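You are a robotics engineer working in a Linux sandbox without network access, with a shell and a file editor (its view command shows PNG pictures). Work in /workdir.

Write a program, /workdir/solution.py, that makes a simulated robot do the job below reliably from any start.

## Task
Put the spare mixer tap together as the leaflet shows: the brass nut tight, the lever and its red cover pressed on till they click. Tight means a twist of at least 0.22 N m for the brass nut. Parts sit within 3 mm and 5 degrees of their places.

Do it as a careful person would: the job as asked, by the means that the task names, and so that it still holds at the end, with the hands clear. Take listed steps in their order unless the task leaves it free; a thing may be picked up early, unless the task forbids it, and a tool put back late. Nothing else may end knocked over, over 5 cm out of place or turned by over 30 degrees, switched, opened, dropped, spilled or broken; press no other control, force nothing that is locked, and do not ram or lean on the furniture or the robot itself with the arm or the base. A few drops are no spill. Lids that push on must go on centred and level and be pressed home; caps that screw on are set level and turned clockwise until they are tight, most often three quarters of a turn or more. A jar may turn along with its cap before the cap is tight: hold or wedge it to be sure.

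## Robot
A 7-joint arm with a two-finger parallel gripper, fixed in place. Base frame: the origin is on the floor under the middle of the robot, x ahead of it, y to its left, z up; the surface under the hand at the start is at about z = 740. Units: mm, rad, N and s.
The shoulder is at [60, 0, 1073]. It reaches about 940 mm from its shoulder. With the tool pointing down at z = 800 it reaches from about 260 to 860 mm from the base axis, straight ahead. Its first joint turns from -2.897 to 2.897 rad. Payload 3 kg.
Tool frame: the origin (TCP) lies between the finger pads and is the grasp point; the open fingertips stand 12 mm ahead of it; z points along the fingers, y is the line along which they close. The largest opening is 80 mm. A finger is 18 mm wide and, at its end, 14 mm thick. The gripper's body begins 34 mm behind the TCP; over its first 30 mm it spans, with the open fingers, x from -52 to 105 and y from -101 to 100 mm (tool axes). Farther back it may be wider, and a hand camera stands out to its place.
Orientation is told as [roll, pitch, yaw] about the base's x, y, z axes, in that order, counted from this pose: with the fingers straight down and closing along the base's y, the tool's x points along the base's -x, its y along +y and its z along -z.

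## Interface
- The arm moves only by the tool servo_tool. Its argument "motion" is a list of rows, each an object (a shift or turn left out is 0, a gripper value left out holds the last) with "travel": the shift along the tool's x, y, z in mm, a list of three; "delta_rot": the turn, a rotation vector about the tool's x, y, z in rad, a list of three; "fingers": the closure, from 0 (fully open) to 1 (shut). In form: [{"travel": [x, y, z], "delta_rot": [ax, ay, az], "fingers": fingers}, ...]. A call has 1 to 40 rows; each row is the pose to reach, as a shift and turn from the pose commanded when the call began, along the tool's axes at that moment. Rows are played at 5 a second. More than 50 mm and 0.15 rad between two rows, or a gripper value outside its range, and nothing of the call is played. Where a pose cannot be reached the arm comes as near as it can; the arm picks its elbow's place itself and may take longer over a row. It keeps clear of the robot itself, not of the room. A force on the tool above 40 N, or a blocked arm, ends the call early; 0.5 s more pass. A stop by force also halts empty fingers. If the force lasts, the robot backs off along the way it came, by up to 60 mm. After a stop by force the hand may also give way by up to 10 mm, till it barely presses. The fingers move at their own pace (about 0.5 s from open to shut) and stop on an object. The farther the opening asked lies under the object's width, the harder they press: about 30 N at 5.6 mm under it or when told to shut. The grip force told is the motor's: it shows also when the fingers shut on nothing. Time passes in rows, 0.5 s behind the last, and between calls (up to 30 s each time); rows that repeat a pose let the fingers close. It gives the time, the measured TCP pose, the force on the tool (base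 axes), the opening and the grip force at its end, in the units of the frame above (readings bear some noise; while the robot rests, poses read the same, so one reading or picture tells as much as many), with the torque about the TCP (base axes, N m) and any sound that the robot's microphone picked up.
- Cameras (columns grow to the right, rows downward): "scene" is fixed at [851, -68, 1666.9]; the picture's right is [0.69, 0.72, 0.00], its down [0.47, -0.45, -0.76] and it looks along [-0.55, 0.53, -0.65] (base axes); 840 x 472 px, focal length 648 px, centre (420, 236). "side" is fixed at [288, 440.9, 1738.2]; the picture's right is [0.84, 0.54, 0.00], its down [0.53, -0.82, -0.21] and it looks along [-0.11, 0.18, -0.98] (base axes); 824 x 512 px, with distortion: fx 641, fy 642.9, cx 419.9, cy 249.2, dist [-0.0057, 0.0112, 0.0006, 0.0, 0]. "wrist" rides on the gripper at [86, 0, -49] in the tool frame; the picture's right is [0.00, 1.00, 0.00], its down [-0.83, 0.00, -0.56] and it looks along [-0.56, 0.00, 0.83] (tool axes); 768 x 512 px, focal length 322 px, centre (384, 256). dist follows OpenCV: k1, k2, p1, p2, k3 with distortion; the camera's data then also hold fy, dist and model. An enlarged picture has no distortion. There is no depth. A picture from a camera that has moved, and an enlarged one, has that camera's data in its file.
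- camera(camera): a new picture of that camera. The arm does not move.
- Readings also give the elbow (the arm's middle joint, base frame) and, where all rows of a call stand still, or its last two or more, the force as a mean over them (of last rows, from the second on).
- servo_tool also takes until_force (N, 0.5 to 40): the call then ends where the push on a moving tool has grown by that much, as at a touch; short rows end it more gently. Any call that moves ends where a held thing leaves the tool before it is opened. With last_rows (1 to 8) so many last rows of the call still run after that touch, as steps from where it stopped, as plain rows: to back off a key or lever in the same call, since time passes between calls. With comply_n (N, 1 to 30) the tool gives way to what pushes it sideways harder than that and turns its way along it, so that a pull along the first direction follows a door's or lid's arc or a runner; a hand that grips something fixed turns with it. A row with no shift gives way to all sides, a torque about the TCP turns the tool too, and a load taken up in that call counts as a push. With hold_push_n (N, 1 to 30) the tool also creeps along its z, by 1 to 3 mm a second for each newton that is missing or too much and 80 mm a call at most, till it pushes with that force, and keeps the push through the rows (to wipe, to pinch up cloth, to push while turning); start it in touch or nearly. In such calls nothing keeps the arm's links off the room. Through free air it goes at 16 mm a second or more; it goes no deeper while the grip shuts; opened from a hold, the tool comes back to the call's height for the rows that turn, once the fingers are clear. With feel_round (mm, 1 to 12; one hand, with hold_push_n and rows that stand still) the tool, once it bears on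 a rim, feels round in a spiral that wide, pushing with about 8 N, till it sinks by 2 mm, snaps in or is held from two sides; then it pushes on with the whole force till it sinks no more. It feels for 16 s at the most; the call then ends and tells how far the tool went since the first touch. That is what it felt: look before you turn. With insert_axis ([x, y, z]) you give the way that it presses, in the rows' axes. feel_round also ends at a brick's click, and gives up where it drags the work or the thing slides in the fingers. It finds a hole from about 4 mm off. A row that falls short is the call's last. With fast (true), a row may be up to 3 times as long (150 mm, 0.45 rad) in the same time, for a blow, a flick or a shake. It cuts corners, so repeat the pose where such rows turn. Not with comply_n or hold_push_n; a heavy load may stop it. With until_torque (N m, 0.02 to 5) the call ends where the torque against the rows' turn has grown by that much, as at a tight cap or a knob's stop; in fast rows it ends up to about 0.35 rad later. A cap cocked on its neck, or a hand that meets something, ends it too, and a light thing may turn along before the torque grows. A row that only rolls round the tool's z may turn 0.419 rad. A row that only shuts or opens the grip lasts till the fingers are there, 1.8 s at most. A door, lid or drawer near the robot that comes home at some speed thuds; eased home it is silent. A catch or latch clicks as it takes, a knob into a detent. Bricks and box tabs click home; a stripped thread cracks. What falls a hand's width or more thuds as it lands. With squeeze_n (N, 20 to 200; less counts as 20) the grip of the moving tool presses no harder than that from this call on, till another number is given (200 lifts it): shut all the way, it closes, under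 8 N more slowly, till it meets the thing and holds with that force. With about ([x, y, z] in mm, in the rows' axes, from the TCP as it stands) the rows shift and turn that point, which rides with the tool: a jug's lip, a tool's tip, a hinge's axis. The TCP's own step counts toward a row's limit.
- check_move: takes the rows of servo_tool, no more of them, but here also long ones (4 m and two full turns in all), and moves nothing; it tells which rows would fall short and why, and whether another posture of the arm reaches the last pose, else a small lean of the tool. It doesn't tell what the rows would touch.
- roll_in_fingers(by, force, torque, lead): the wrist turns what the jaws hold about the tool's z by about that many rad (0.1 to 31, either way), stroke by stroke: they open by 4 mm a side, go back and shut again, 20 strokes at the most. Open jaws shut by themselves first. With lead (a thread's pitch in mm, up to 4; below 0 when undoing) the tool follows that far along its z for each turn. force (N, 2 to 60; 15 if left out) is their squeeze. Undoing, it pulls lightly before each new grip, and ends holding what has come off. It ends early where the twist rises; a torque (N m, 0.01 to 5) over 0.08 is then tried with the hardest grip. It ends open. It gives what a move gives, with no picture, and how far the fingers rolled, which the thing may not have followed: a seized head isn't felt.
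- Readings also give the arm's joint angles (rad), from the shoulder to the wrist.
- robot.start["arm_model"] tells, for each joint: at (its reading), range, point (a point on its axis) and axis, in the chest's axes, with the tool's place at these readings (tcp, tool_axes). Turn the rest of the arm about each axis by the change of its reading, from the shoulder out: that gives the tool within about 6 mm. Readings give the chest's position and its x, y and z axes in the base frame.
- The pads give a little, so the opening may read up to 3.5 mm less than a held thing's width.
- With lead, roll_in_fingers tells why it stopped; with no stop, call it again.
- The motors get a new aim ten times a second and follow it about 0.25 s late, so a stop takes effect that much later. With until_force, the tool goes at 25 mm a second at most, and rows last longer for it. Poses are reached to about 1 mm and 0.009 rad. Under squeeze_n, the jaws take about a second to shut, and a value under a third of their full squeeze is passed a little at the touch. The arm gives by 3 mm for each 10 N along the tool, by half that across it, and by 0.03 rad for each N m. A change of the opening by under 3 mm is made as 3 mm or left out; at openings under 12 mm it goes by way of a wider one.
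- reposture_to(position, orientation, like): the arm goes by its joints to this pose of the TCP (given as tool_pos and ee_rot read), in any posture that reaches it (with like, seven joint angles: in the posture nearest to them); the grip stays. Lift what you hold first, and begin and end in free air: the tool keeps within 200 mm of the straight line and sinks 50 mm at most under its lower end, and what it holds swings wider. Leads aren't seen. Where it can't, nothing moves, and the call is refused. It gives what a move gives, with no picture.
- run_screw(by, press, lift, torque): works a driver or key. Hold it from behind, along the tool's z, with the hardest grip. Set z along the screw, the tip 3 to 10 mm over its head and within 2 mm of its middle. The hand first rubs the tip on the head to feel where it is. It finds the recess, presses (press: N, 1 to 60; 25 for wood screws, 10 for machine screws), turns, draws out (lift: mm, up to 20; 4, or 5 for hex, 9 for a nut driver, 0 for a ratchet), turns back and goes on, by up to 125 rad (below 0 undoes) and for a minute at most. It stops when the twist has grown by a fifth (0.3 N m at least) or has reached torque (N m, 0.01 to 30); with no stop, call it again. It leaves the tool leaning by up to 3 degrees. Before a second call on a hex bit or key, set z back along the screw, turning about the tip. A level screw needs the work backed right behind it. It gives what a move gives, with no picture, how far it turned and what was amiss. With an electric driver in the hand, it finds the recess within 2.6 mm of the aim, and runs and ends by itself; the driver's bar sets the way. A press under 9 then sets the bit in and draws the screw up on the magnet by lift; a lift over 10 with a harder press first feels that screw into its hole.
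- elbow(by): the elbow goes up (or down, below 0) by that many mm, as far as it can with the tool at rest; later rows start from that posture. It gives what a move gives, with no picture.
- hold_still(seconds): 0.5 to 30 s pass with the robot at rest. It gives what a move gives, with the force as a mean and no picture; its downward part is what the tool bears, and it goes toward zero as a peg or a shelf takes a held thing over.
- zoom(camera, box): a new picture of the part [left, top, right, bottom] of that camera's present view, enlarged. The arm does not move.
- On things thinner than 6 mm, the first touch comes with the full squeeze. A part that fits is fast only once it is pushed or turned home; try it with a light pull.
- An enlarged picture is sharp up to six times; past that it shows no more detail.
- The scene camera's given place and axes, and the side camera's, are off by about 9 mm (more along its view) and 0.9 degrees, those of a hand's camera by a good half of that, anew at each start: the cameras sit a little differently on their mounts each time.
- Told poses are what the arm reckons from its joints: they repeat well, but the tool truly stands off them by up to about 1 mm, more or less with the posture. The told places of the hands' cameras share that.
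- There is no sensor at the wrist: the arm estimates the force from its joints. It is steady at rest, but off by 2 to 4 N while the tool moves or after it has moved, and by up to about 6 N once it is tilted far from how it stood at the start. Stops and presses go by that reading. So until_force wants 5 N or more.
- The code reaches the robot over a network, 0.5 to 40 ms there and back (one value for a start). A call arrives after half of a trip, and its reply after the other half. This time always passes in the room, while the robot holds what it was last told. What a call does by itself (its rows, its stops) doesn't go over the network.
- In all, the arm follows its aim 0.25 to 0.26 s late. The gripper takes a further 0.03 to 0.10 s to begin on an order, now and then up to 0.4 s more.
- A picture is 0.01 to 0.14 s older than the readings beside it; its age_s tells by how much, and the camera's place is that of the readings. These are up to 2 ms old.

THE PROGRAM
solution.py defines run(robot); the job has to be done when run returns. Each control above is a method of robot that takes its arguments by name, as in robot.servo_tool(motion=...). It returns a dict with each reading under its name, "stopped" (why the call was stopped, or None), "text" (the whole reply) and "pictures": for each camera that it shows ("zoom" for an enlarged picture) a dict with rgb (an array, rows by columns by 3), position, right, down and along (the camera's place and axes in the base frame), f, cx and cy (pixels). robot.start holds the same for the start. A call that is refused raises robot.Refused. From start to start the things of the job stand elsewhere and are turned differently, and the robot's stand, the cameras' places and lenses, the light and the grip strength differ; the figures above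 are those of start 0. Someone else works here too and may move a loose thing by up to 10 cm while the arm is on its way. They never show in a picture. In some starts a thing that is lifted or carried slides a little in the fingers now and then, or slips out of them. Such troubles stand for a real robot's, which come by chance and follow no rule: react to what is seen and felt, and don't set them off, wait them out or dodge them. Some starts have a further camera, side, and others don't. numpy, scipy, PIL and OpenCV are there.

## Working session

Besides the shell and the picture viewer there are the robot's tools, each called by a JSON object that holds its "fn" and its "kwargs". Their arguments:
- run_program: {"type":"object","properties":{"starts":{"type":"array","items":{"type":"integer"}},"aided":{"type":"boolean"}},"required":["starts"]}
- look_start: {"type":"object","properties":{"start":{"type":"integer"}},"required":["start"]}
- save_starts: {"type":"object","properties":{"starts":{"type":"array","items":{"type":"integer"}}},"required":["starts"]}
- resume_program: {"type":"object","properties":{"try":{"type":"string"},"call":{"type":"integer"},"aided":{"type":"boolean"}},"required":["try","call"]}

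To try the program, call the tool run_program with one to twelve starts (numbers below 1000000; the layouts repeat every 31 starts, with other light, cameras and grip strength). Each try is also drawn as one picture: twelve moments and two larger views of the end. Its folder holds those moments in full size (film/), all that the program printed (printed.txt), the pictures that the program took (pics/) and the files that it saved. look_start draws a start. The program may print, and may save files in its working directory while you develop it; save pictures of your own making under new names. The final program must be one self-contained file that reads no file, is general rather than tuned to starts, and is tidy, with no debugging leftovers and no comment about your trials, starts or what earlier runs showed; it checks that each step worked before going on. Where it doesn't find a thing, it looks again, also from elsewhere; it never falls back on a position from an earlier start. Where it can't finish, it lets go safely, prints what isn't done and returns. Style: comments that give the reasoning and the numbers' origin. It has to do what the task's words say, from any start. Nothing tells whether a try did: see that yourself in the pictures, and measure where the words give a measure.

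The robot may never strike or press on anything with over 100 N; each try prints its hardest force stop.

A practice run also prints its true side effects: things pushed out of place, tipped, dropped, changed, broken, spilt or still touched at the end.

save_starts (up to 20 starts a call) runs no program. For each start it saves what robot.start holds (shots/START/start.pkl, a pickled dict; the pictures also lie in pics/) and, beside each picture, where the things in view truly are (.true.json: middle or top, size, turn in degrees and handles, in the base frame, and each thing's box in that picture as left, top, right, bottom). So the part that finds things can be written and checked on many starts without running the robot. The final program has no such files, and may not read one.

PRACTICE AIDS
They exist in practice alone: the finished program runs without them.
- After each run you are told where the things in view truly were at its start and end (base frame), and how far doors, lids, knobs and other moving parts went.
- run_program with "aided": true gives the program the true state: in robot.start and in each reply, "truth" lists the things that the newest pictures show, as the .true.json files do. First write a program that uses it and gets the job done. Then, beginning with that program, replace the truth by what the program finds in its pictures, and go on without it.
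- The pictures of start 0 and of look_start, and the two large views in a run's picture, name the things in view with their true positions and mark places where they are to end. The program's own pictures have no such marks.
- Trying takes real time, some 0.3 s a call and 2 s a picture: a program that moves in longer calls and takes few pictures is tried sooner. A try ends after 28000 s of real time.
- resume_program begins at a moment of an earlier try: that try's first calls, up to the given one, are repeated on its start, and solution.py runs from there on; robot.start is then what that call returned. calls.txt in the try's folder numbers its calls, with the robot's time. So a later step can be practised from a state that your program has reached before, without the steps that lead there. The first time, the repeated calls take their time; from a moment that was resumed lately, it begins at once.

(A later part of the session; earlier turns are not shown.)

```bash
cd /workdir && ls && wc -l src/*.py exp/*.py && cat mk.sh && cat src/a_base.py src/b_shapes.py
```

```text
bak
cal.pkl
data.pkl
dev.py
exp
h.py
he0.npy
he9.npy
m8.pkl
mk.sh
mkdata.py
mont.py
pics
refine.py
runs
shots
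solution.py
src
start0
t1.py
t10.py
t11.py
t12.py
t13.py
t14.py
t15.py
t16.py
t17.py
t18.py
t19.py
t2.py
t20.py
t21.py
t22.py
t23.py
t24.py
t25.py
t26.py
t27.py
t28.py
t29.py
t3.py
t30.py
t31.py
t32.py
t33.py
t34.py
t35.py
t36.py
t4.py
t5.py
t6.py
t7.py
t8.py
t9.py
tab.py
   115 src/a_base.py
   249 src/b_shapes.py
   291 src/c_vision.py
    24 src/d_find0.py
   139 src/e_arm.py
   292 src/f_find.py
   217 src/g_plan.py
   294 src/h_job.py
    10 exp/dev.py
    15 exp/e1.py
    23 exp/e2.py
    23 exp/e3.py
    23 exp/e4.py
    63 exp/e5.py
    93 exp/e6.py
    19 exp/e7.py
    41 exp/spy.py
    45 exp/xlib.py
  1976 total
cat src/[a-h]_*.py exp/spy.py exp/dev.py > solution.py; python -c "import ast;ast.parse(open('solution.py').read())"
"""Puts the spare mixer tap together as its leaflet shows.

All measuring is done with the hand camera. Colours tell roughly where a part is; the edges of a model of
the part then tell its pose to a fraction of a millimetre. Lengths are in mm, angles in rad, forces in N.
"""
import copy
import functools
import heapq
import itertools
from collections import namedtuple

import cv2
import numpy as np
from scipy.ndimage import gaussian_filter1d, maximum_filter
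from scipy.spatial import cKDTree
from scipy.spatial.transform import Rotation
from scipy.stats import norm, qmc

TABLE = 740.0                       # height of the bench, as the task gives it
X, Y, Z = np.eye(3)


class Trouble(Exception):
    """A step did not work out; the text says what."""


# ---------------------------------------------------------------------------------------------- geometry

def unit(v):
    v = np.asarray(v, float)
    return v / (np.linalg.norm(v, axis=-1, keepdims=True) + 1e-12)


def turn(vector):
    return Rotation.from_rotvec(vector).as_matrix()


def turn_of(matrix):
    return Rotation.from_matrix(matrix).as_rotvec()


def heading(v):
    return float(np.arctan2(v[1], v[0]))


def level(angle):
    return np.array([np.cos(angle), np.sin(angle), 0.0])


def wrap(angle):
    return (angle + np.pi) % (2 * np.pi) - np.pi


def angle_between(a, b):
    return float(np.arccos(np.clip(unit(a) @ unit(b), -1, 1)))


def turn_onto(a, b):
    """The smallest turn that takes direction a to direction b."""
    axis = np.cross(a, b)
    if np.linalg.norm(axis) < 1e-9:
        axis = np.cross(a, X if abs(unit(a)[0]) < 0.9 else Y)
    return turn(unit(axis) * angle_between(a, b))


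def ramp(value, low, high):
    return np.clip((value - low) / (high - low), 0, 1)


class Pose:
    """A rigid placement. Called with points, it places them."""

    def __init__(self, R=np.eye(3), t=(0, 0, 0)):
        self.R, self.t = np.array(R, float), np.array(t, float)

    def __call__(self, points):
        return np.asarray(points, float) @ self.R.T + self.t

    def __matmul__(self, other):
        return Pose(self.R @ other.R, self(other.t))

    def inv(self):
        return Pose(self.R.T, -self.t @ self.R)

    def shifted(self, by):
        return Pose(self.R, self.t + by)

    def twisted(self, twist):
        """Shifted by twist[:3] and turned about its own origin by twist[3:]."""
        return Pose(turn(twist[3:6]) @ self.R, self.t + twist[:3])

    def toward(self, other, share):
        return self.twisted(share * np.r_[other.t - self.t, turn_of(other.R @ self.R.T)])

    @property
    def axis(self):
        return self.R[:, 2]

    @property
    def tilt(self):
        return angle_between(self.axis, Z)

    @property
    def yaw(self):
        return heading(self.R[:, 0])


def standing(place, yaw=0.0):
    return Pose(turn(Z * yaw), place)


def fingers_down(yaw):
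    """Tool axes with the fingers straight down; the hand camera then looks along the heading `yaw`."""
    return turn(Z * yaw) @ np.diag([-1.0, 1.0, -1.0])


# ------------------------------------------------------------------------------------------------ shapes

class Turned:
    """A solid of revolution.

    `outline` runs (radius, height) from the bottom outward, up and back in. `rims` are the indices of the
    corners that show as a crisp circle.
    """
    CELL = 0.25

    def __init__(self, outline, stuff, rims=(), at=(0, 0, 0), axis=Z):
        self.outline, self.stuff, self.rims = np.array(outline, float), stuff, rims
        self.frame = Pose(turn_onto(Z, axis), at)
        self.low = self.outline[:, 1].min()
        cells = (self.outline - [0, self.low]) / self.CELL
        self.section = np.zeros(np.ceil(cells.max(0)[::-1]).astype(int) + 2, np.uint8)
        cv2.fillPoly(self.section, [np.round(cells).astype(np.int32)], 1)
        self.section = cv2.erode(self.section, None)        # so that a grazing line of sight passes

    def faces(self):
        """Each piece of the outline with its outward normal, as (radial, axial)."""
        for a, b in zip(self.outline, np.roll(self.outline, -1, 0)):
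            if a[0] + b[0] > 0:
                yield a, b, unit([b[1] - a[1], a[0] - b[0]])

    def holds(self, points):
        q = self.frame.inv()(points)
        col = np.round(np.hypot(q[..., 0], q[..., 1]) / self.CELL).astype(int)
        row = np.round((q[..., 2] - self.low) / self.CELL).astype(int)
        rows, cols = self.section.shape
        return (row >= 0) & (self.section[np.clip(row, 0, rows - 1), np.minimum(col, cols - 1)] > 0)

    def skin(self, step):
        points, normals = [], []
        for a, b, n in self.faces():
            count = max(1, round(np.linalg.norm(b - a) / step))
            for r, h in a + np.outer((np.arange(count) + 0.5) / count, b - a):
                out = ring(max(6, round(2 * np.pi * r / step)))
                points.append(r * out + h * Z)
                normals.append(n[0] * out + n[1] * Z)
        return self.frame(np.vstack(points)), np.vstack(normals) @ self.frame.R.T

    def edges(self, eye, up, step):
        """Points on the edges that a camera at `eye` may see, and the edges' directions there."""
        eye, up = self.frame.inv()(eye), up @ self.frame.R
        points, along = [np.zeros((0, 3))], [np.zeros((0, 3))]
        for r, h in self.outline[list(self.rims)]:
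            out = ring(max(16, round(2 * np.pi * r / step)))
            points.append(r * out + h * Z)
            along.append(np.cross(Z, out))
        for a, b, n in self.faces():
            length = np.linalg.norm(b - a)
            if n[0] < 0.9 or length < 4:
                continue
            out = ring(360)
            normals = n[0] * out + n[1] * Z
            to_eye = unit(eye - (a[0] + b[0]) / 2 * out - (a[1] + b[1]) / 2 * Z)
            facing = (normals * to_eye).sum(1)
            lines = np.sign(facing) != np.sign(np.roll(facing, 1))
            if self.stuff == 'chrome':
                # Chrome mirrors the bench below the horizon and the room above it. That border is sharper
                # than the outline. The bench's edge lies about 0.1 rad under the true horizon.
                rise = (2 * facing[:, None] * normals - to_eye) @ up + 0.1
                lines |= (np.sign(rise) != np.sign(np.roll(rise, 1))) & (facing > 0.25) & (abs(up[2]) < 0.6)
            count = max(2, round(length / step))
            profile = a + np.outer((np.arange(count) + 0.5) / count, b - a)
            for o in out[lines]:
                points.append(np.outer(profile[:, 0], o) + np.outer(profile[:, 1], Z))
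                along.append(np.tile(unit((b - a)[0] * o + (b - a)[1] * Z), (count, 1)))
        return self.frame(np.vstack(points)), np.vstack(along) @ self.frame.R.T


class Block:
    """A box between two corners. Of its edges only those round its top are taken as crisp."""

    def __init__(self, low, high, stuff, frame=Pose(), rounding=0.0):
        self.half = (np.array(high, float) - low) / 2
        self.frame = frame @ Pose(t=np.array(low) + self.half)
        self.stuff, self.rounding = stuff, rounding

    def holds(self, points):
        return (abs(self.frame.inv()(points)) < self.half - 0.3 * self.rounding).all(-1)

    def distance(self, points):
        beyond = abs(self.frame.inv()(points)) - self.half
        return np.linalg.norm(np.maximum(beyond, 0), axis=-1) + np.minimum(beyond.max(-1), 0)

    def skin(self, step):
        points, normals = [], []
        for k, side in itertools.product(range(3), (-1, 1)):
            ticks = [np.linspace(-h, h, max(2, round(2 * h / step) + 1)) for h in self.half]
            ticks[k] = [side * self.half[k]]
            points.append(np.stack(np.meshgrid(*ticks), -1).reshape(-1, 3))
            normals.append(np.tile(side * np.eye(3)[k], (len(points[-1]), 1)))
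        return self.frame(np.vstack(points)), np.vstack(normals) @ self.frame.R.T

    def edges(self, eye, up, step):
        corners = (self.half - 0.3 * self.rounding) * [[-1, -1, 1], [1, -1, 1], [1, 1, 1], [-1, 1, 1]]
        return Lines(self.frame(np.stack([corners, np.roll(corners, -1, 0)], 1))).edges(eye, up, step)


class Lines:
    """Straight edges without a body."""

    def __init__(self, ends):
        self.ends = np.array(ends, float)

    def holds(self, points):
        return np.zeros(points.shape[:-1], bool)

    def edges(self, eye, up, step):
        points, along = [], []
        for a, b in self.ends:
            count = max(2, round(np.linalg.norm(b - a) / step))
            points.append(a + np.outer((np.arange(count) + 0.5) / count, b - a))
            along.append(np.tile(unit(b - a), (count, 1)))
        return np.vstack(points), np.vstack(along)


def ring(count):
    angles = np.arange(count) * 2 * np.pi / count
    return np.c_[np.cos(angles), np.sin(angles), np.zeros(count)]


def rod(start, end, radius, stuff):
    span = np.array(end, float) - start
    length = np.linalg.norm(span)
    return Turned([(0, 0), (radius, 0), (radius, length), (0, length)], stuff, at=start, axis=span)


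def washer(inner, outer, height, stuff):
    return Turned([(inner, 0), (outer, 0), (outer, height), (inner, height)], stuff, rims=(0, 1, 2, 3))


class Shape:
    """A rigid thing made of solids, with points spread over its surface."""
    SIGHT = np.r_[0.9:12:0.9, 12:60:2.4, 60:160:5]       # where a line of sight is tested for cover

    def __init__(self, *solids, step=3.0):
        self.solids = solids
        bodies = [s for s in solids if not isinstance(s, Lines)]
        skins = [s.skin(step) for s in bodies]
        points, normals = (np.vstack(v) for v in zip(*skins))
        stuff = np.concatenate([[s.stuff] * len(p) for s, (p, _) in zip(bodies, skins)])
        bare = ~self.holds(points + 0.8 * normals)
        self.points, self.normals, self.stuff = points[bare], normals[bare], stuff[bare]
        self.middle, self.size = (self.points.min(0) + self.points.max(0)) / 2, np.ptp(self.points, axis=0)

    def holds(self, points):
        return np.any([s.holds(points) for s in self.solids], 0)

    def hides(self, points, eye):
        return self.holds(points[:, None] + unit(eye - points)[:, None] * self.SIGHT[:, None]).any(1)

    def edges(self, eye, up, step):
        points, along = (np.vstack(v) for v in zip(*[s.edges(eye, up, step) for s in self.solids]))
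        seen = ~self.hides(points, eye)
        return points[seen], along[seen]


# The kit's sizes were measured with the hand camera. Each part's origin is the middle of its bottom face,
# z is up as it sits in the tap, and the spout's pipe and the lever's handle point along -x.
PLATE_TOP, POST_TOP = 10.0, 115.0
BODY = Shape(
    Turned([(0, PLATE_TOP), (20.55, PLATE_TOP), (20.55, 100), (20.55, 113.8), (17.85, 114), (17.85, 85), (0, 85)],
           'brass', rims=(2, 3, 4)),
    Block((-50, -50, 0), (50, 50, 10.6), 'dark', rounding=0.5),
    Block((-72, -12.2, 0), (-49.5, 12.2, 1.7), 'chrome'), Block((49.5, -12.2, 0), (72, 12.2, 1.7), 'chrome'), step=4.0)

SHAPES = {
    'base seal': Shape(washer(21.3, 28.45, 5, 'black')),
    'plinth ring': Shape(Turned([(21.3, 0), (29.8, 0), (28.1, 13.7), (21.3, 13.7)], 'chrome', rims=(1, 2, 3))),
    'slip ring': Shape(washer(21.1, 28.1, 5, 'white')),
    'spout': Shape(
        Turned([(21.1, 0), (27.5, 0), (27.5, 55), (21.1, 55)], 'chrome', rims=(0, 1, 2, 3)),
        rod((-26, 0, 26), (-143, 0, 76.5), 9.8, 'chrome'), rod((-143, 0, 76.5), (-158, 0, 76), 9.8, 'chrome'),
        rod((-158, 0, 76), (-164, 0, 63), 9.8, 'chrome'), rod((-164, 0, 63), (-164, 0, 50), 9.8, 'chrome'),
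        Turned([(0, 40), (11.5, 40), (11.5, 51), (0, 51)], 'chrome', rims=(1, 2), at=(-164, 0, 0))),
    'cartridge': Shape(
        Turned([(0, 0), (16.5, 0), (17.4, 0.9), (17.4, 33.7), (0, 33.7)], 'blue', rims=(2, 3)),
        Turned([(0, 33.7), (11.55, 33.7), (11.55, 48.8), (10.5, 49.8), (0, 49.8)], 'white', rims=(1, 2)),
        Turned([(0, 49.8), (4.5, 49.8), (4.5, 66.8), (3.5, 67.8), (0, 67.8)], 'white', rims=(1, 3)), step=2.0),
    'brass nut': Shape(Turned([(21, 0), (24.85, 0), (24.85, 16), (24.2, 16.8), (12.25, 16.8), (12.25, 11.6),
                               (21, 11.6)], 'brass', rims=(0, 1, 3, 4, 5))),
    'dome cover': Shape(Turned([(26.5, 0), (28.7, 0), (28.7, 24), (27.3, 29), (24, 33), (18.5, 35.3), (12.7, 36.1),
                                (12.7, 33.8), (22, 31), (26.5, 24)], 'chrome', rims=(0, 1, 6))),
    'lever': Shape(
        Turned([(0, 0), (22, 0), (21, 22), (18, 25), (0, 25)], 'chrome', rims=(1, 2, 3)),
        Turned([(0, 25), (3.8, 25), (3.8, 30), (2.8, 31), (0, 31)], 'brass', rims=(3,)),
        Block((-80, -8.9, -6.5), (0, 8.9, 0), 'chrome', Pose(turn(Y * 0.18), (-18, 0, 20.8)), rounding=2.0), step=2.5),
    'red cover': Shape(Turned([(0, 0), (8.9, 0), (8.9, 9.8), (6, 13), (0, 13)], 'red', rims=(1, 2, 3)), step=2.0),
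}

LEAFLET = ('base seal', 'plinth ring', 'slip ring', 'spout', 'slip ring', 'cartridge', 'brass nut', 'dome cover',
           'lever', 'red cover')

# A place to grip: a cylinder by its middle, axis, half length and width. `offset` shifts it along the fingers'
# line: the rubber seal goes oval in a grip across it, so it is taken by its wall.
Hold = namedtuple('Hold', 'middle axis half width offset', defaults=(0.0,))

# How a part goes on: it is taken by its first hold with the TCP at one of `heights` over its bottom. Its bottom
# is then `over` the bench when it clears the tap, meets what guides it at `entry`, and is let go at `release`.
Recipe = namedtuple('Recipe', 'holds heights over entry release')
RECIPES = {
    'base seal': Recipe([Hold(Z * 2.5, Z, 2.5, 9, 23.9)], (14,), POST_TOP, POST_TOP, 110),
    # The hand's face lies 34 behind the TCP, so a ring can be carried only some 40 down the post.
    'plinth ring': Recipe([Hold(Z * 7, Z, 7, 58.5)], (14.5,), POST_TOP, POST_TOP, 72),
    'slip ring': Recipe([Hold(Z * 2.5, Z, 2.5, 56.2)], (9.5, 12.8), POST_TOP, POST_TOP, 77),
    'spout': Recipe([Hold(Z * 27.5, Z, 27.5, 55), Hold(np.array([-62, 0, 41.5]), unit([-117, 0, 50.5]), 24, 19.6)],
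                    (48,), POST_TOP, POST_TOP, 36),
    'cartridge': Recipe([Hold(Z * 42, Z, 8, 23.1), Hold(Z * 17, Z, 16, 34.8)], (48,), POST_TOP, POST_TOP, 83),
    'brass nut': Recipe([Hold(Z * 8, Z, 8, 49.7)], (16,), 153, 124, 107),
    'dome cover': Recipe([Hold(Z * 12, Z, 12, 57.4)], (26,), 153, 124, 94),
    'lever': Recipe([Hold(Z * 11, Z, 11, 43), Hold(Z * 28, Z, 3, 7.6)], (18,), 153, 153, 130),
    'red cover': Recipe([Hold(Z * 5, Z, 5, 17.8)], (14,), 167, 167, 157),
}
# Where each part's bottom ends up over the bench, in the leaflet's order: the sum of the heights below it.
SEATS = (12, 17, 31, 36, 91, 85, 107, 96, 136, 161.3)

# What else stands on the bench. The rings start on the board's rail, the spout at times on its two pegs.
BOARD_TOP, RAIL_TOP = 12.0, 20.0
BOARD = Shape(Block((-85, -135, 0), (85, 135, BOARD_TOP), 'dark'), Block((37, -120, BOARD_TOP), (53, 120, RAIL_TOP), 'dark'),
              Turned([(0, 12), (19, 12), (19, 52), (0, 52)], 'dark', rims=(2,), at=(-45, -90, 0)),
              Turned([(0, 12), (9, 12), (9, 52), (0, 52)], 'dark', rims=(2,), at=(-45, 74, 0)), step=5.0)
POT = Shape(Turned([(0, 0), (27.5, 0), (27.5, 95), (25, 95), (25, 4), (0, 4)], 'teal', rims=(1, 2, 3)), step=5.0)
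KNOB = Shape(Turned([(0, 0), (7, 2), (12, 9), (12, 16), (7, 23), (0, 25)], 'teal'), step=4.0)


def finger_edges(opening):
    """The crisp edges of both fingers as the hand camera sees them, in the tool frame."""
    ends = np.array([[(7.6, 1.5, 10.1), (7.6, 13, 10.1)],         # outline of the tip
                     [(8.4, 9.3, -5), (7.7, 9.6, 8.5)],           # black pad against white finger
                     [(-8.7, 0.8, -5.7), (-8.7, 7.3, -5.7)],      # far edge of the pad's back
                     [(-8.7, -0.1, -5), (-8.7, -0.1, 0)],               # far edge of the pad's face
                     [(-7.5, 8.05, -5.9), (7, 8.05, -5.9)]])        # pad's back against the finger
    ends = ends + [0, opening / 2, 0]
    return Lines(np.vstack([ends, ends * [1, -1, 1]]))


def finger_blocks(opening):
    """Pads and shanks of both fingers in the tool frame: 18 wide, 14 thick, ending 12 past the TCP."""
    blocks = []
    for side in (1, -1):
        for inner, outer, half, back, front in ((0, 14.5, 9, -7, 12), (8, 26, 10.5, -36, -7)):
            y = sorted(side * (opening / 2 + np.array([inner, outer])))
            blocks.append(Block((-half, y[0], back), (half, y[1], front), 'black'))
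    return blocks
```

```bash
cd /workdir && cat src/e_arm.py src/g_plan.py
```

```text
# --------------------------------------------------------------------------------------------------- arm

SHOULDER = np.array([60.0, 0.0, 1073.0])


def bearing(place):
    return heading(place - SHOULDER)


def swing_of(pose):
    """The hand's turn against the arm's plane. Joint 7 allows -2.08 to 3.65 rad of it."""
    upright = turn_onto(pose.axis, -Z) @ pose.R
    return wrap(heading(-upright[:, 0]) - bearing(pose.t) - 0.785) + 0.785


def hand_pose(place, swing=0.0, lean=(0, 0, 0)):
    return Pose(turn(lean) @ fingers_down(bearing(place) + swing), place)


def reachable(pose):
    """Whether the arm takes this pose with its elbow up.

    By the arm model the wrist lies 207 behind the TCP and 88 off the tool's axis, and the arm's two links are
    326.6 and 392.8 long, so it is straight at 719. Joint 6 lets the tool point 0.58 rad above the forearm.
    """
    flange = pose.t - 207 * pose.axis - SHOULDER
    out = unit(flange * [1, 1, 0])
    lean = np.arctan2(pose.axis @ out, -pose.axis[2])
    wrist = flange - 88 * (np.cos(lean) * out + np.sin(lean) * Z)
    span = np.linalg.norm(wrist)
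    if not 270 < span < 708 or abs(pose.axis @ np.cross(Z, out)) > span / 1100:
        return False
    forearm_dip = np.arccos((span ** 2 + 392.8 ** 2 - 326.6 ** 2) / (2 * span * 392.8)) - np.arcsin(wrist[2] / span)
    return forearm_dip + 0.21 + lean - np.pi / 2 < 0.45 and -1.8 < swing_of(pose) < 3.35


def poses_between(start, goal, stride, spin):
    """Rows from one pose to another that speed up and slow down gently and keep joint 7 within its range.

    Long ways bend round the robot.
    """
    leans = [turn_of(turn_onto(-Z, p.axis)) for p in (start, goal)]
    yaw, arc = bearing(start.t) + swing_of(start), wrap(bearing(goal.t) - bearing(start.t))
    yaw_change = arc + swing_of(goal) - swing_of(start)
    arc *= np.linalg.norm(goal.t - start.t) > 150
    first, last = start.t - SHOULDER, turn(Z * -arc) @ (goal.t - SHOULDER)
    length = np.hypot(np.linalg.norm(last - first), arc * max(np.linalg.norm(p[:2]) for p in (first, last)))
    rows = max(length / stride, (abs(yaw_change) + np.linalg.norm(leans[1] - leans[0])) / spin)
    speeds = np.ones(int(np.ceil(rows + 1e-6)))
    if rows > 2:
        speeds = np.r_[0.4, speeds[1:], 0.6, 0.25]
    return [Pose(turn(leans[0] + s * (leans[1] - leans[0])) @ fingers_down(yaw + s * yaw_change),
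                 SHOULDER + turn(Z * s * arc) @ (first + s * (last - first))) for s in np.cumsum(speeds) / speeds.sum()]


class Arm:
    """The robot's calls, in terms of poses in the base frame."""

    def __init__(self, robot):
        self.robot = robot
        self.biases = [np.zeros(3)]         # the told TCP stands a little off the one that the camera's place gives
        self.mount = MOUNT
        self.bench = None
        self.clicks = 0
        self.note(robot.start)

    def note(self, reply):
        self.reply = reply
        self.tool = Pose(Rotation.from_euler('xyz', reply['ee_rot']).as_matrix() @ fingers_down(0),
                         reply['tool_pos'] + np.mean(self.biases[-6:], 0))
        self.opening = reply['gripper_width']
        self.force = np.array(reply['wrist_force'])
        self.stopped = reply['stopped']
        self.clicks += any(word in str(reply.get('heard')) for word in ('click', 'snap'))

    def play(self, poses, opening=None, **options):
        """Moves through the poses. True if nothing stopped the move."""
        grip = {} if opening is None else {'fingers': float(np.clip(1 - opening / 80, 0, 1))}
        while poses:
            steps = [self.tool.inv() @ p for p in poses[:40]]
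            count = next((k for k, s in enumerate(steps) if np.linalg.norm(turn_of(s.R)) > 2.9), len(steps))
            rows = [dict(travel=s.t.tolist(), delta_rot=turn_of(s.R).tolist(), **grip) for s in steps[:count]]
            self.note(self.robot.servo_tool(motion=rows, **options))
            if self.stopped or np.linalg.norm(poses[count - 1].t - self.tool.t) > 12:
                return False
            poses = poses[count:]
        return True

    def go(self, *goals, stride=42.0, spin=0.125, **options):
        poses = [self.tool]
        for goal in goals:
            poses += poses_between(poses[-1], goal, stride, spin)
        done = self.play(poses[1:] + poses[-1:], **options)
        print('      miss', self.tool.t - goal.t, turn_of(self.tool.R @ goal.R.T) * 1000)  #DBG
        return done

    def shift(self, by, **options):
        return self.go(self.tool.shifted(np.array(by, float)), **options)

    def settle(self, goal, within=0.4):
        """A move ends up to a millimetre off; a few small moves take that out."""
        for _ in range(4):
            if np.linalg.norm(goal.t - self.tool.t) < within and angle_between(goal.axis, self.tool.axis) < 0.008:
                return
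            self.go(goal, stride=10)

    def raise_elbow(self, always=False):
        """The elbow drifts sideways from move to move, till the arm would meet itself. This sets it upright."""
        flange = self.tool.t - 207 * self.tool.axis
        if always or abs((self.reply['elbow'] - SHOULDER) @ level(bearing(flange) + np.pi / 2)) > 50:
            self.note(self.robot.elbow(by=400))

    def grip(self, opening, rows=3, **options):
        self.play([self.tool] * rows, opening, **options)

    def picture(self, box):
        """The box (left, top, right, bottom) of the hand camera's view, enlarged."""
        picture = self.robot.zoom(camera='wrist', box=[int(round(b)) for b in box])['pictures']['zoom']
        seen_from = camera_of(picture) @ MOUNT.inv()
        self.biases.append(seen_from.t - self.reply['tool_pos'])
        self.tool = seen_from
        return picture

    def look(self, box):
        return View(self.picture(box), self.bench, self.mount, self.opening)

    def look_at(self, points, margin):
        """An enlarged view that holds the points with a margin in mm round them."""
        lens = self.robot.start['pictures']['wrist']
        size = np.array(lens['rgb'].shape[1::-1])
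        q = (self.tool @ self.mount).inv()(points).reshape(-1, 3)
        depth = np.maximum(q[:, 2:], 30)
        low = np.clip(size / 2 + lens['f'] * ((q[:, :2] - margin) / depth).min(0), 0, size)
        high = np.clip(size / 2 + lens['f'] * ((q[:, :2] + margin) / depth).max(0), 0, size)
        half = size / 2 * np.clip(((high - low) / size).max(), 1 / 6, 1)       # sharp up to six times
        middle = np.clip((low + high) / 2, half, size - half)
        return self.look(np.r_[middle - half, middle + half])


# ---------------------------------------------------------------------------------------------- planning

HOVER = 60.0        # the hand takes its last look from this far back along its axis
# The gripper's body within the span that the task gives: a slim housing, the cameras across it, and the wrist.
HOUSING = (Block((-33, -101, -130), (33, 101, -34), 'white'), Block((-52, -21, -105), (105, 21, -34), 'black'))
HAND = np.vstack([b.skin(10)[0] for b in HOUSING] + [rod((0, 0, -260), (0, 0, -105), 90, 'white').skin(16)[0]])

# `tool` is the tool's pose in the part's frame; `opening` is how far the fingers stand open before they shut.
Grasp = namedtuple('Grasp', 'tool width opening')


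@functools.lru_cache(None)
def finger_points(opening):
    return np.vstack([block.skin(4)[0] for block in finger_blocks(opening)])


def hand_clears(relief, tool, grasp, margin):
    """Whether the hand can come to the tool pose along its axis and shut there, with a margin to the sides."""
    if relief.gap(tool(finger_points(grasp.width)), 2) < 0.2:
        return False
    for back in (0, 12, 30, HOVER):
        pose = tool.shifted(-back * tool.axis)
        if relief.gap(pose(finger_points(grasp.opening)), 1 + margin // 3) < 0.2 or relief.gap(pose(HAND), margin) < 3:
            return False
    return True


def in_reach(tool):
    return reachable(tool) and reachable(tool.shifted(-HOVER * tool.axis))


def fits_hand(shape, grasp):
    """Whether the part itself leaves room for fingers and body."""
    fingers = finger_points(grasp.width + 6)
    if any(shape.holds(grasp.tool(fingers + shift)).any() for shift in (Z * 0.5, Z * -8, X * 1.5, X * -1.5)):
        return False
    return min(block.distance(grasp.tool.inv()(shape.points)).min() for block in HOUSING) > 3


def usable(part, ranked, relief, least):
    """Of (cost, grasp) pairs, those that the arm can do, the cheapest first. Little room adds to the cost."""
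    queue = [(cost, k, False) for k, (cost, _) in enumerate(ranked)]
    heapq.heapify(queue)
    while queue:
        cost, k, checked = heapq.heappop(queue)
        grasp = ranked[k][1]
        tool = part.pose @ grasp.tool
        if checked:
            yield grasp
        elif hand_clears(relief, tool, grasp, least) and in_reach(tool) and fits_hand(part.shape, grasp):
            cost += sum(extra for margin, extra in ((8, 1.0), (18, 0.3)) if not hand_clears(relief, tool, grasp, margin))
            heapq.heappush(queue, (cost, k, True))


def openings(hold):
    """(cost, opening): 8 mm of play for each finger, or 4 where room is short."""
    return (0, hold.width + 16), (0.35, hold.width + 8)


def at_tap(part, grasp, tap, height):
    """The tool pose that has the part upright over the tap, with its bottom at a height."""
    if part.round:
        R = fingers_down(bearing(tap.t)) @ grasp.tool.R.T
        return Pose(turn_onto(R[:, 2], Z) @ R, tap.t + Z * height) @ grasp.tool
    return tap.shifted(Z * height) @ grasp.tool


def mounting_grasps(part, relief, tap):
    """Grasps from straight above the part, with which it can go on the tap."""
    if part.pose.tilt > 0.55:
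        return
    hold, ranked = part.recipe.holds[0], []
    for yaw, (rank, height), (extra, opening) in itertools.product(
            np.arange(-24, 24) * np.pi / 24, enumerate(part.recipe.heights), openings(hold)):
        R = fingers_down(yaw)
        grasp = Grasp(Pose(R, Z * height + hold.offset * R[:, 1]), hold.width, opening)
        cost = extra + 0.4 * rank + 0.06 * abs(swing_of(part.pose @ grasp.tool))
        if not part.round:
            # The fingers close across the pipe or handle, and that had best point away from the camera.
            cost += 0.6 * abs(np.sin(yaw)) + 0.25 * (np.cos(yaw) > 0)
            if abs(np.sin(yaw)) > 0.8 or not reachable(at_tap(part, grasp, tap, part.recipe.over)):
                continue
        ranked.append((cost, grasp))
    yield from usable(part, ranked, relief, 8)


def any_grasps(part, relief):
    """All grasps across one of the part's holds, with the tool leaning by up to 0.92 rad."""
    ranked = []
    for rank, hold in enumerate(part.recipe.holds):
        frame = turn_onto(Z, hold.axis)
        for yaw, pitch in itertools.product(np.arange(-24, 24) * np.pi / 24, repeat=2):
            R = frame @ fingers_down(yaw) @ turn(Y * pitch)
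            lean = np.arccos(np.clip(-part.pose.R[2] @ R[:, 2], -1, 1))
            if lean > 0.92 or not any(reachable(part.pose @ Pose(R, hold.middle + end * hold.axis))
                                      for end in (-hold.half, hold.half + 8)):
                continue
            # A pad spans 9 to each side and from -7 to 12 along the finger. A slanting axis runs out at its corner.
            way = hold.axis @ R
            through = np.array([np.clip(12 * way[0] * np.sign(way[2]), -5, 5) * (abs(way[2]) > 0.3),
                                -hold.offset, 9 - 4 * way[0] ** 2])
            line = np.arange(-20, 20.1, 0.5)
            on_pad = line[(abs(through + np.outer(line, way) - (0, through[1], 2.5)) < (8.5, 1, 9)).all(1)]
            for along in np.arange(-hold.half - 4, hold.half + 4, 1 + hold.half // 15):
                touch = 0.5 * (abs(along + on_pad) < hold.half).sum()
                if touch >= min(7, 0.9 * hold.half):
                    place = hold.middle + along * hold.axis - R @ through
                    cost = lean + 0.2 * rank + 0.05 * max(0, 14 - touch) + 0.004 * abs(along - 4)
                    ranked += [(cost + extra, Grasp(Pose(R, place), hold.width, opening))
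                               for extra, opening in openings(hold)]
    return usable(part, ranked, relief, 3)


def free_spots(relief, near, tap):
    """Bare places on the bench within easy reach, the roomiest and nearest first."""
    spots = np.array([SHOULDER * [1, 1, 0] + level(bearing(tap.t) + angle) * radius + Z * TABLE
                      for angle in np.arange(-0.7, 0.5, 0.05) for radius in range(340, 660, 20)])
    cost = 0.15 * np.linalg.norm(spots - near, axis=1) - np.minimum(relief.room(spots), 130)
    chosen = []
    for spot in spots[np.argsort(cost)]:
        if relief.room(spot) > 55 and all(np.linalg.norm(spot - c) > 55 for c in chosen):
            chosen.append(spot)
    return chosen[:8]


def set_upon(part, grasp, R, spot):
    """The pose with these axes that has the part's middle over a spot and the part or the fingers on the bench."""
    lowest = min((part.shape.points @ R[2]).min(), (grasp.tool(finger_points(grasp.opening)) @ R[2]).min() - 0.5)
    return Pose(R, spot - R @ part.shape.middle * [1, 1, 0] - Z * lowest)


def plan_move(part, relief, later, tap):
    """How to get a part to where it can be taken for mounting, as (grasp, pose to set it down in), or None.

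    `later` is the relief as it will be when the part is needed. A part that can't be stood up where it lies
    is first laid down in the open, with its top away from the robot.
    """
    spots, bare = free_spots(later, part.pose.t, tap), Relief(np.zeros((0, 3)))
    top = part.pose.R @ part.upright.T @ Z
    trial = copy.copy(part)

    def mountable(pose):
        trial.pose = part.settled(pose)
        return next(mounting_grasps(trial, later, tap), None) is not None

    def places(R, turns, most):
        """Grasps with poses at free spots, turned so that `turns` are counted from the spot's bearing."""
        tried = 0
        for grasp in copy.copy(grasps):
            pose = set_upon(part, grasp, R, Z * TABLE)
            tool, fall = pose @ grasp.tool, pose(part.shape.points)[:, 2].min() - TABLE
            if tool.axis[2] > -0.6 or fall > 3.5 or not hand_clears(bare, tool, grasp, 3):
                continue
            for spot, yaw in itertools.product(spots, turns):
                pose = set_upon(part, grasp, turn(Z * (bearing(spot) + yaw)) @ R, spot)
                tool = pose @ grasp.tool
                if later.room(pose(part.shape.points)).min() > 28 and hand_clears(later, tool, grasp, 18) and in_reach(tool):
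                    yield grasp, pose
            tried += 1
            if tried == most:
                return

    grasps = itertools.tee(any_grasps(part, relief), 1)[0]       # a copy of this starts from the first grasp
    turns = np.array(sorted(range(-8, 8), key=abs)) * np.pi / 8 - bearing(part.pose.t)
    # Set down up to 0.3 rad short of upright, a part falls the rest of the way by itself.
    for short in (0, 0.15, 0.3):
        R = turn(unit(np.cross(top, Z)) * max(0, angle_between(top, Z) - short)) @ part.pose.R
        for grasp, pose in places(R, turns, 12):
            if mountable(pose):
                return grasp, pose
    spots = [s for s in spots if np.linalg.norm(s[:2]) < 590]
    return next(places(part.pose.R, np.array([0, 0.2, -0.2]) - heading(top), 30), None)


def plan_step(bench, step):
    """What to do next toward a step of the leaflet, as (part, grasp, pose to set it down in or None to mount it)."""
    tap = bench.tap
    stack = [(SHAPES[name], tap.shifted(Z * seat)) for name, seat in zip(LEAFLET, SEATS)]
    pipe = cKDTree(tap(SHAPES['spout'].points)[:, :2])
    loose = [p for p in bench.parts if not p.fitted and p.pose is not None]
    loose.sort(key=lambda p: pipe.query(p.pose.t[:2])[0])       # of the two slip rings, the one under the pipe first
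    part = next(p for p in loose if p.name == LEAFLET[step])

    def later(thing, without=()):
        """The obstacles once the tap is built up to this thing."""
        return bench.relief([thing, *without], stack[:LEAFLET.index(thing.name, step)])

    def move(thing, without=()):
        return plan_move(thing, bench.relief([thing, *without]), later(thing), tap)

    def shift(thing, waiting):
        """Moves the thing or else, first, what keeps the hand from it."""
        plan = move(thing)
        if plan:
            return (thing, *plan)
        near = [(cKDTree(p.pose(p.shape.points)).query(thing.pose.t)[0], k) for k, p in enumerate(loose)]
        near = [loose[k] for distance, k in sorted(near) if distance < 160 and loose[k] not in waiting + [thing]]
        if not near or not move(thing, near):
            raise Trouble(f'the hand finds no way to take the {thing.name}')
        return shift(next((p for p in near if move(thing, [p])), near[0]), waiting + [thing])

    for other in loose:
        if other is part:
            continue
        # On their way down the rings sweep 30 round the post, and above a height of 60 the fingers sweep 65.
        points = tap.inv()(other.pose(other.shape.points))
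        if (np.linalg.norm(points[:, :2], axis=1) < np.where(points[:, 2] > 60, 70, 36)).any():
            return shift(other, [])
        # What the growing tap would keep the hand from goes aside while the spout isn't on yet.
        if part.name == 'spout' and pipe.query(other.pose.t[:2])[0] < 130:
            gone = [p for p in loose if LEAFLET.index(p.name, step) < LEAFLET.index(other.name, step)]
            if not next(mounting_grasps(other, later(other, gone), tap), None) and move(other):
                return shift(other, [])
    grasp = next(mounting_grasps(part, bench.relief([part]), tap), None)
    return (part, grasp, None) if grasp else shift(part, [])
```

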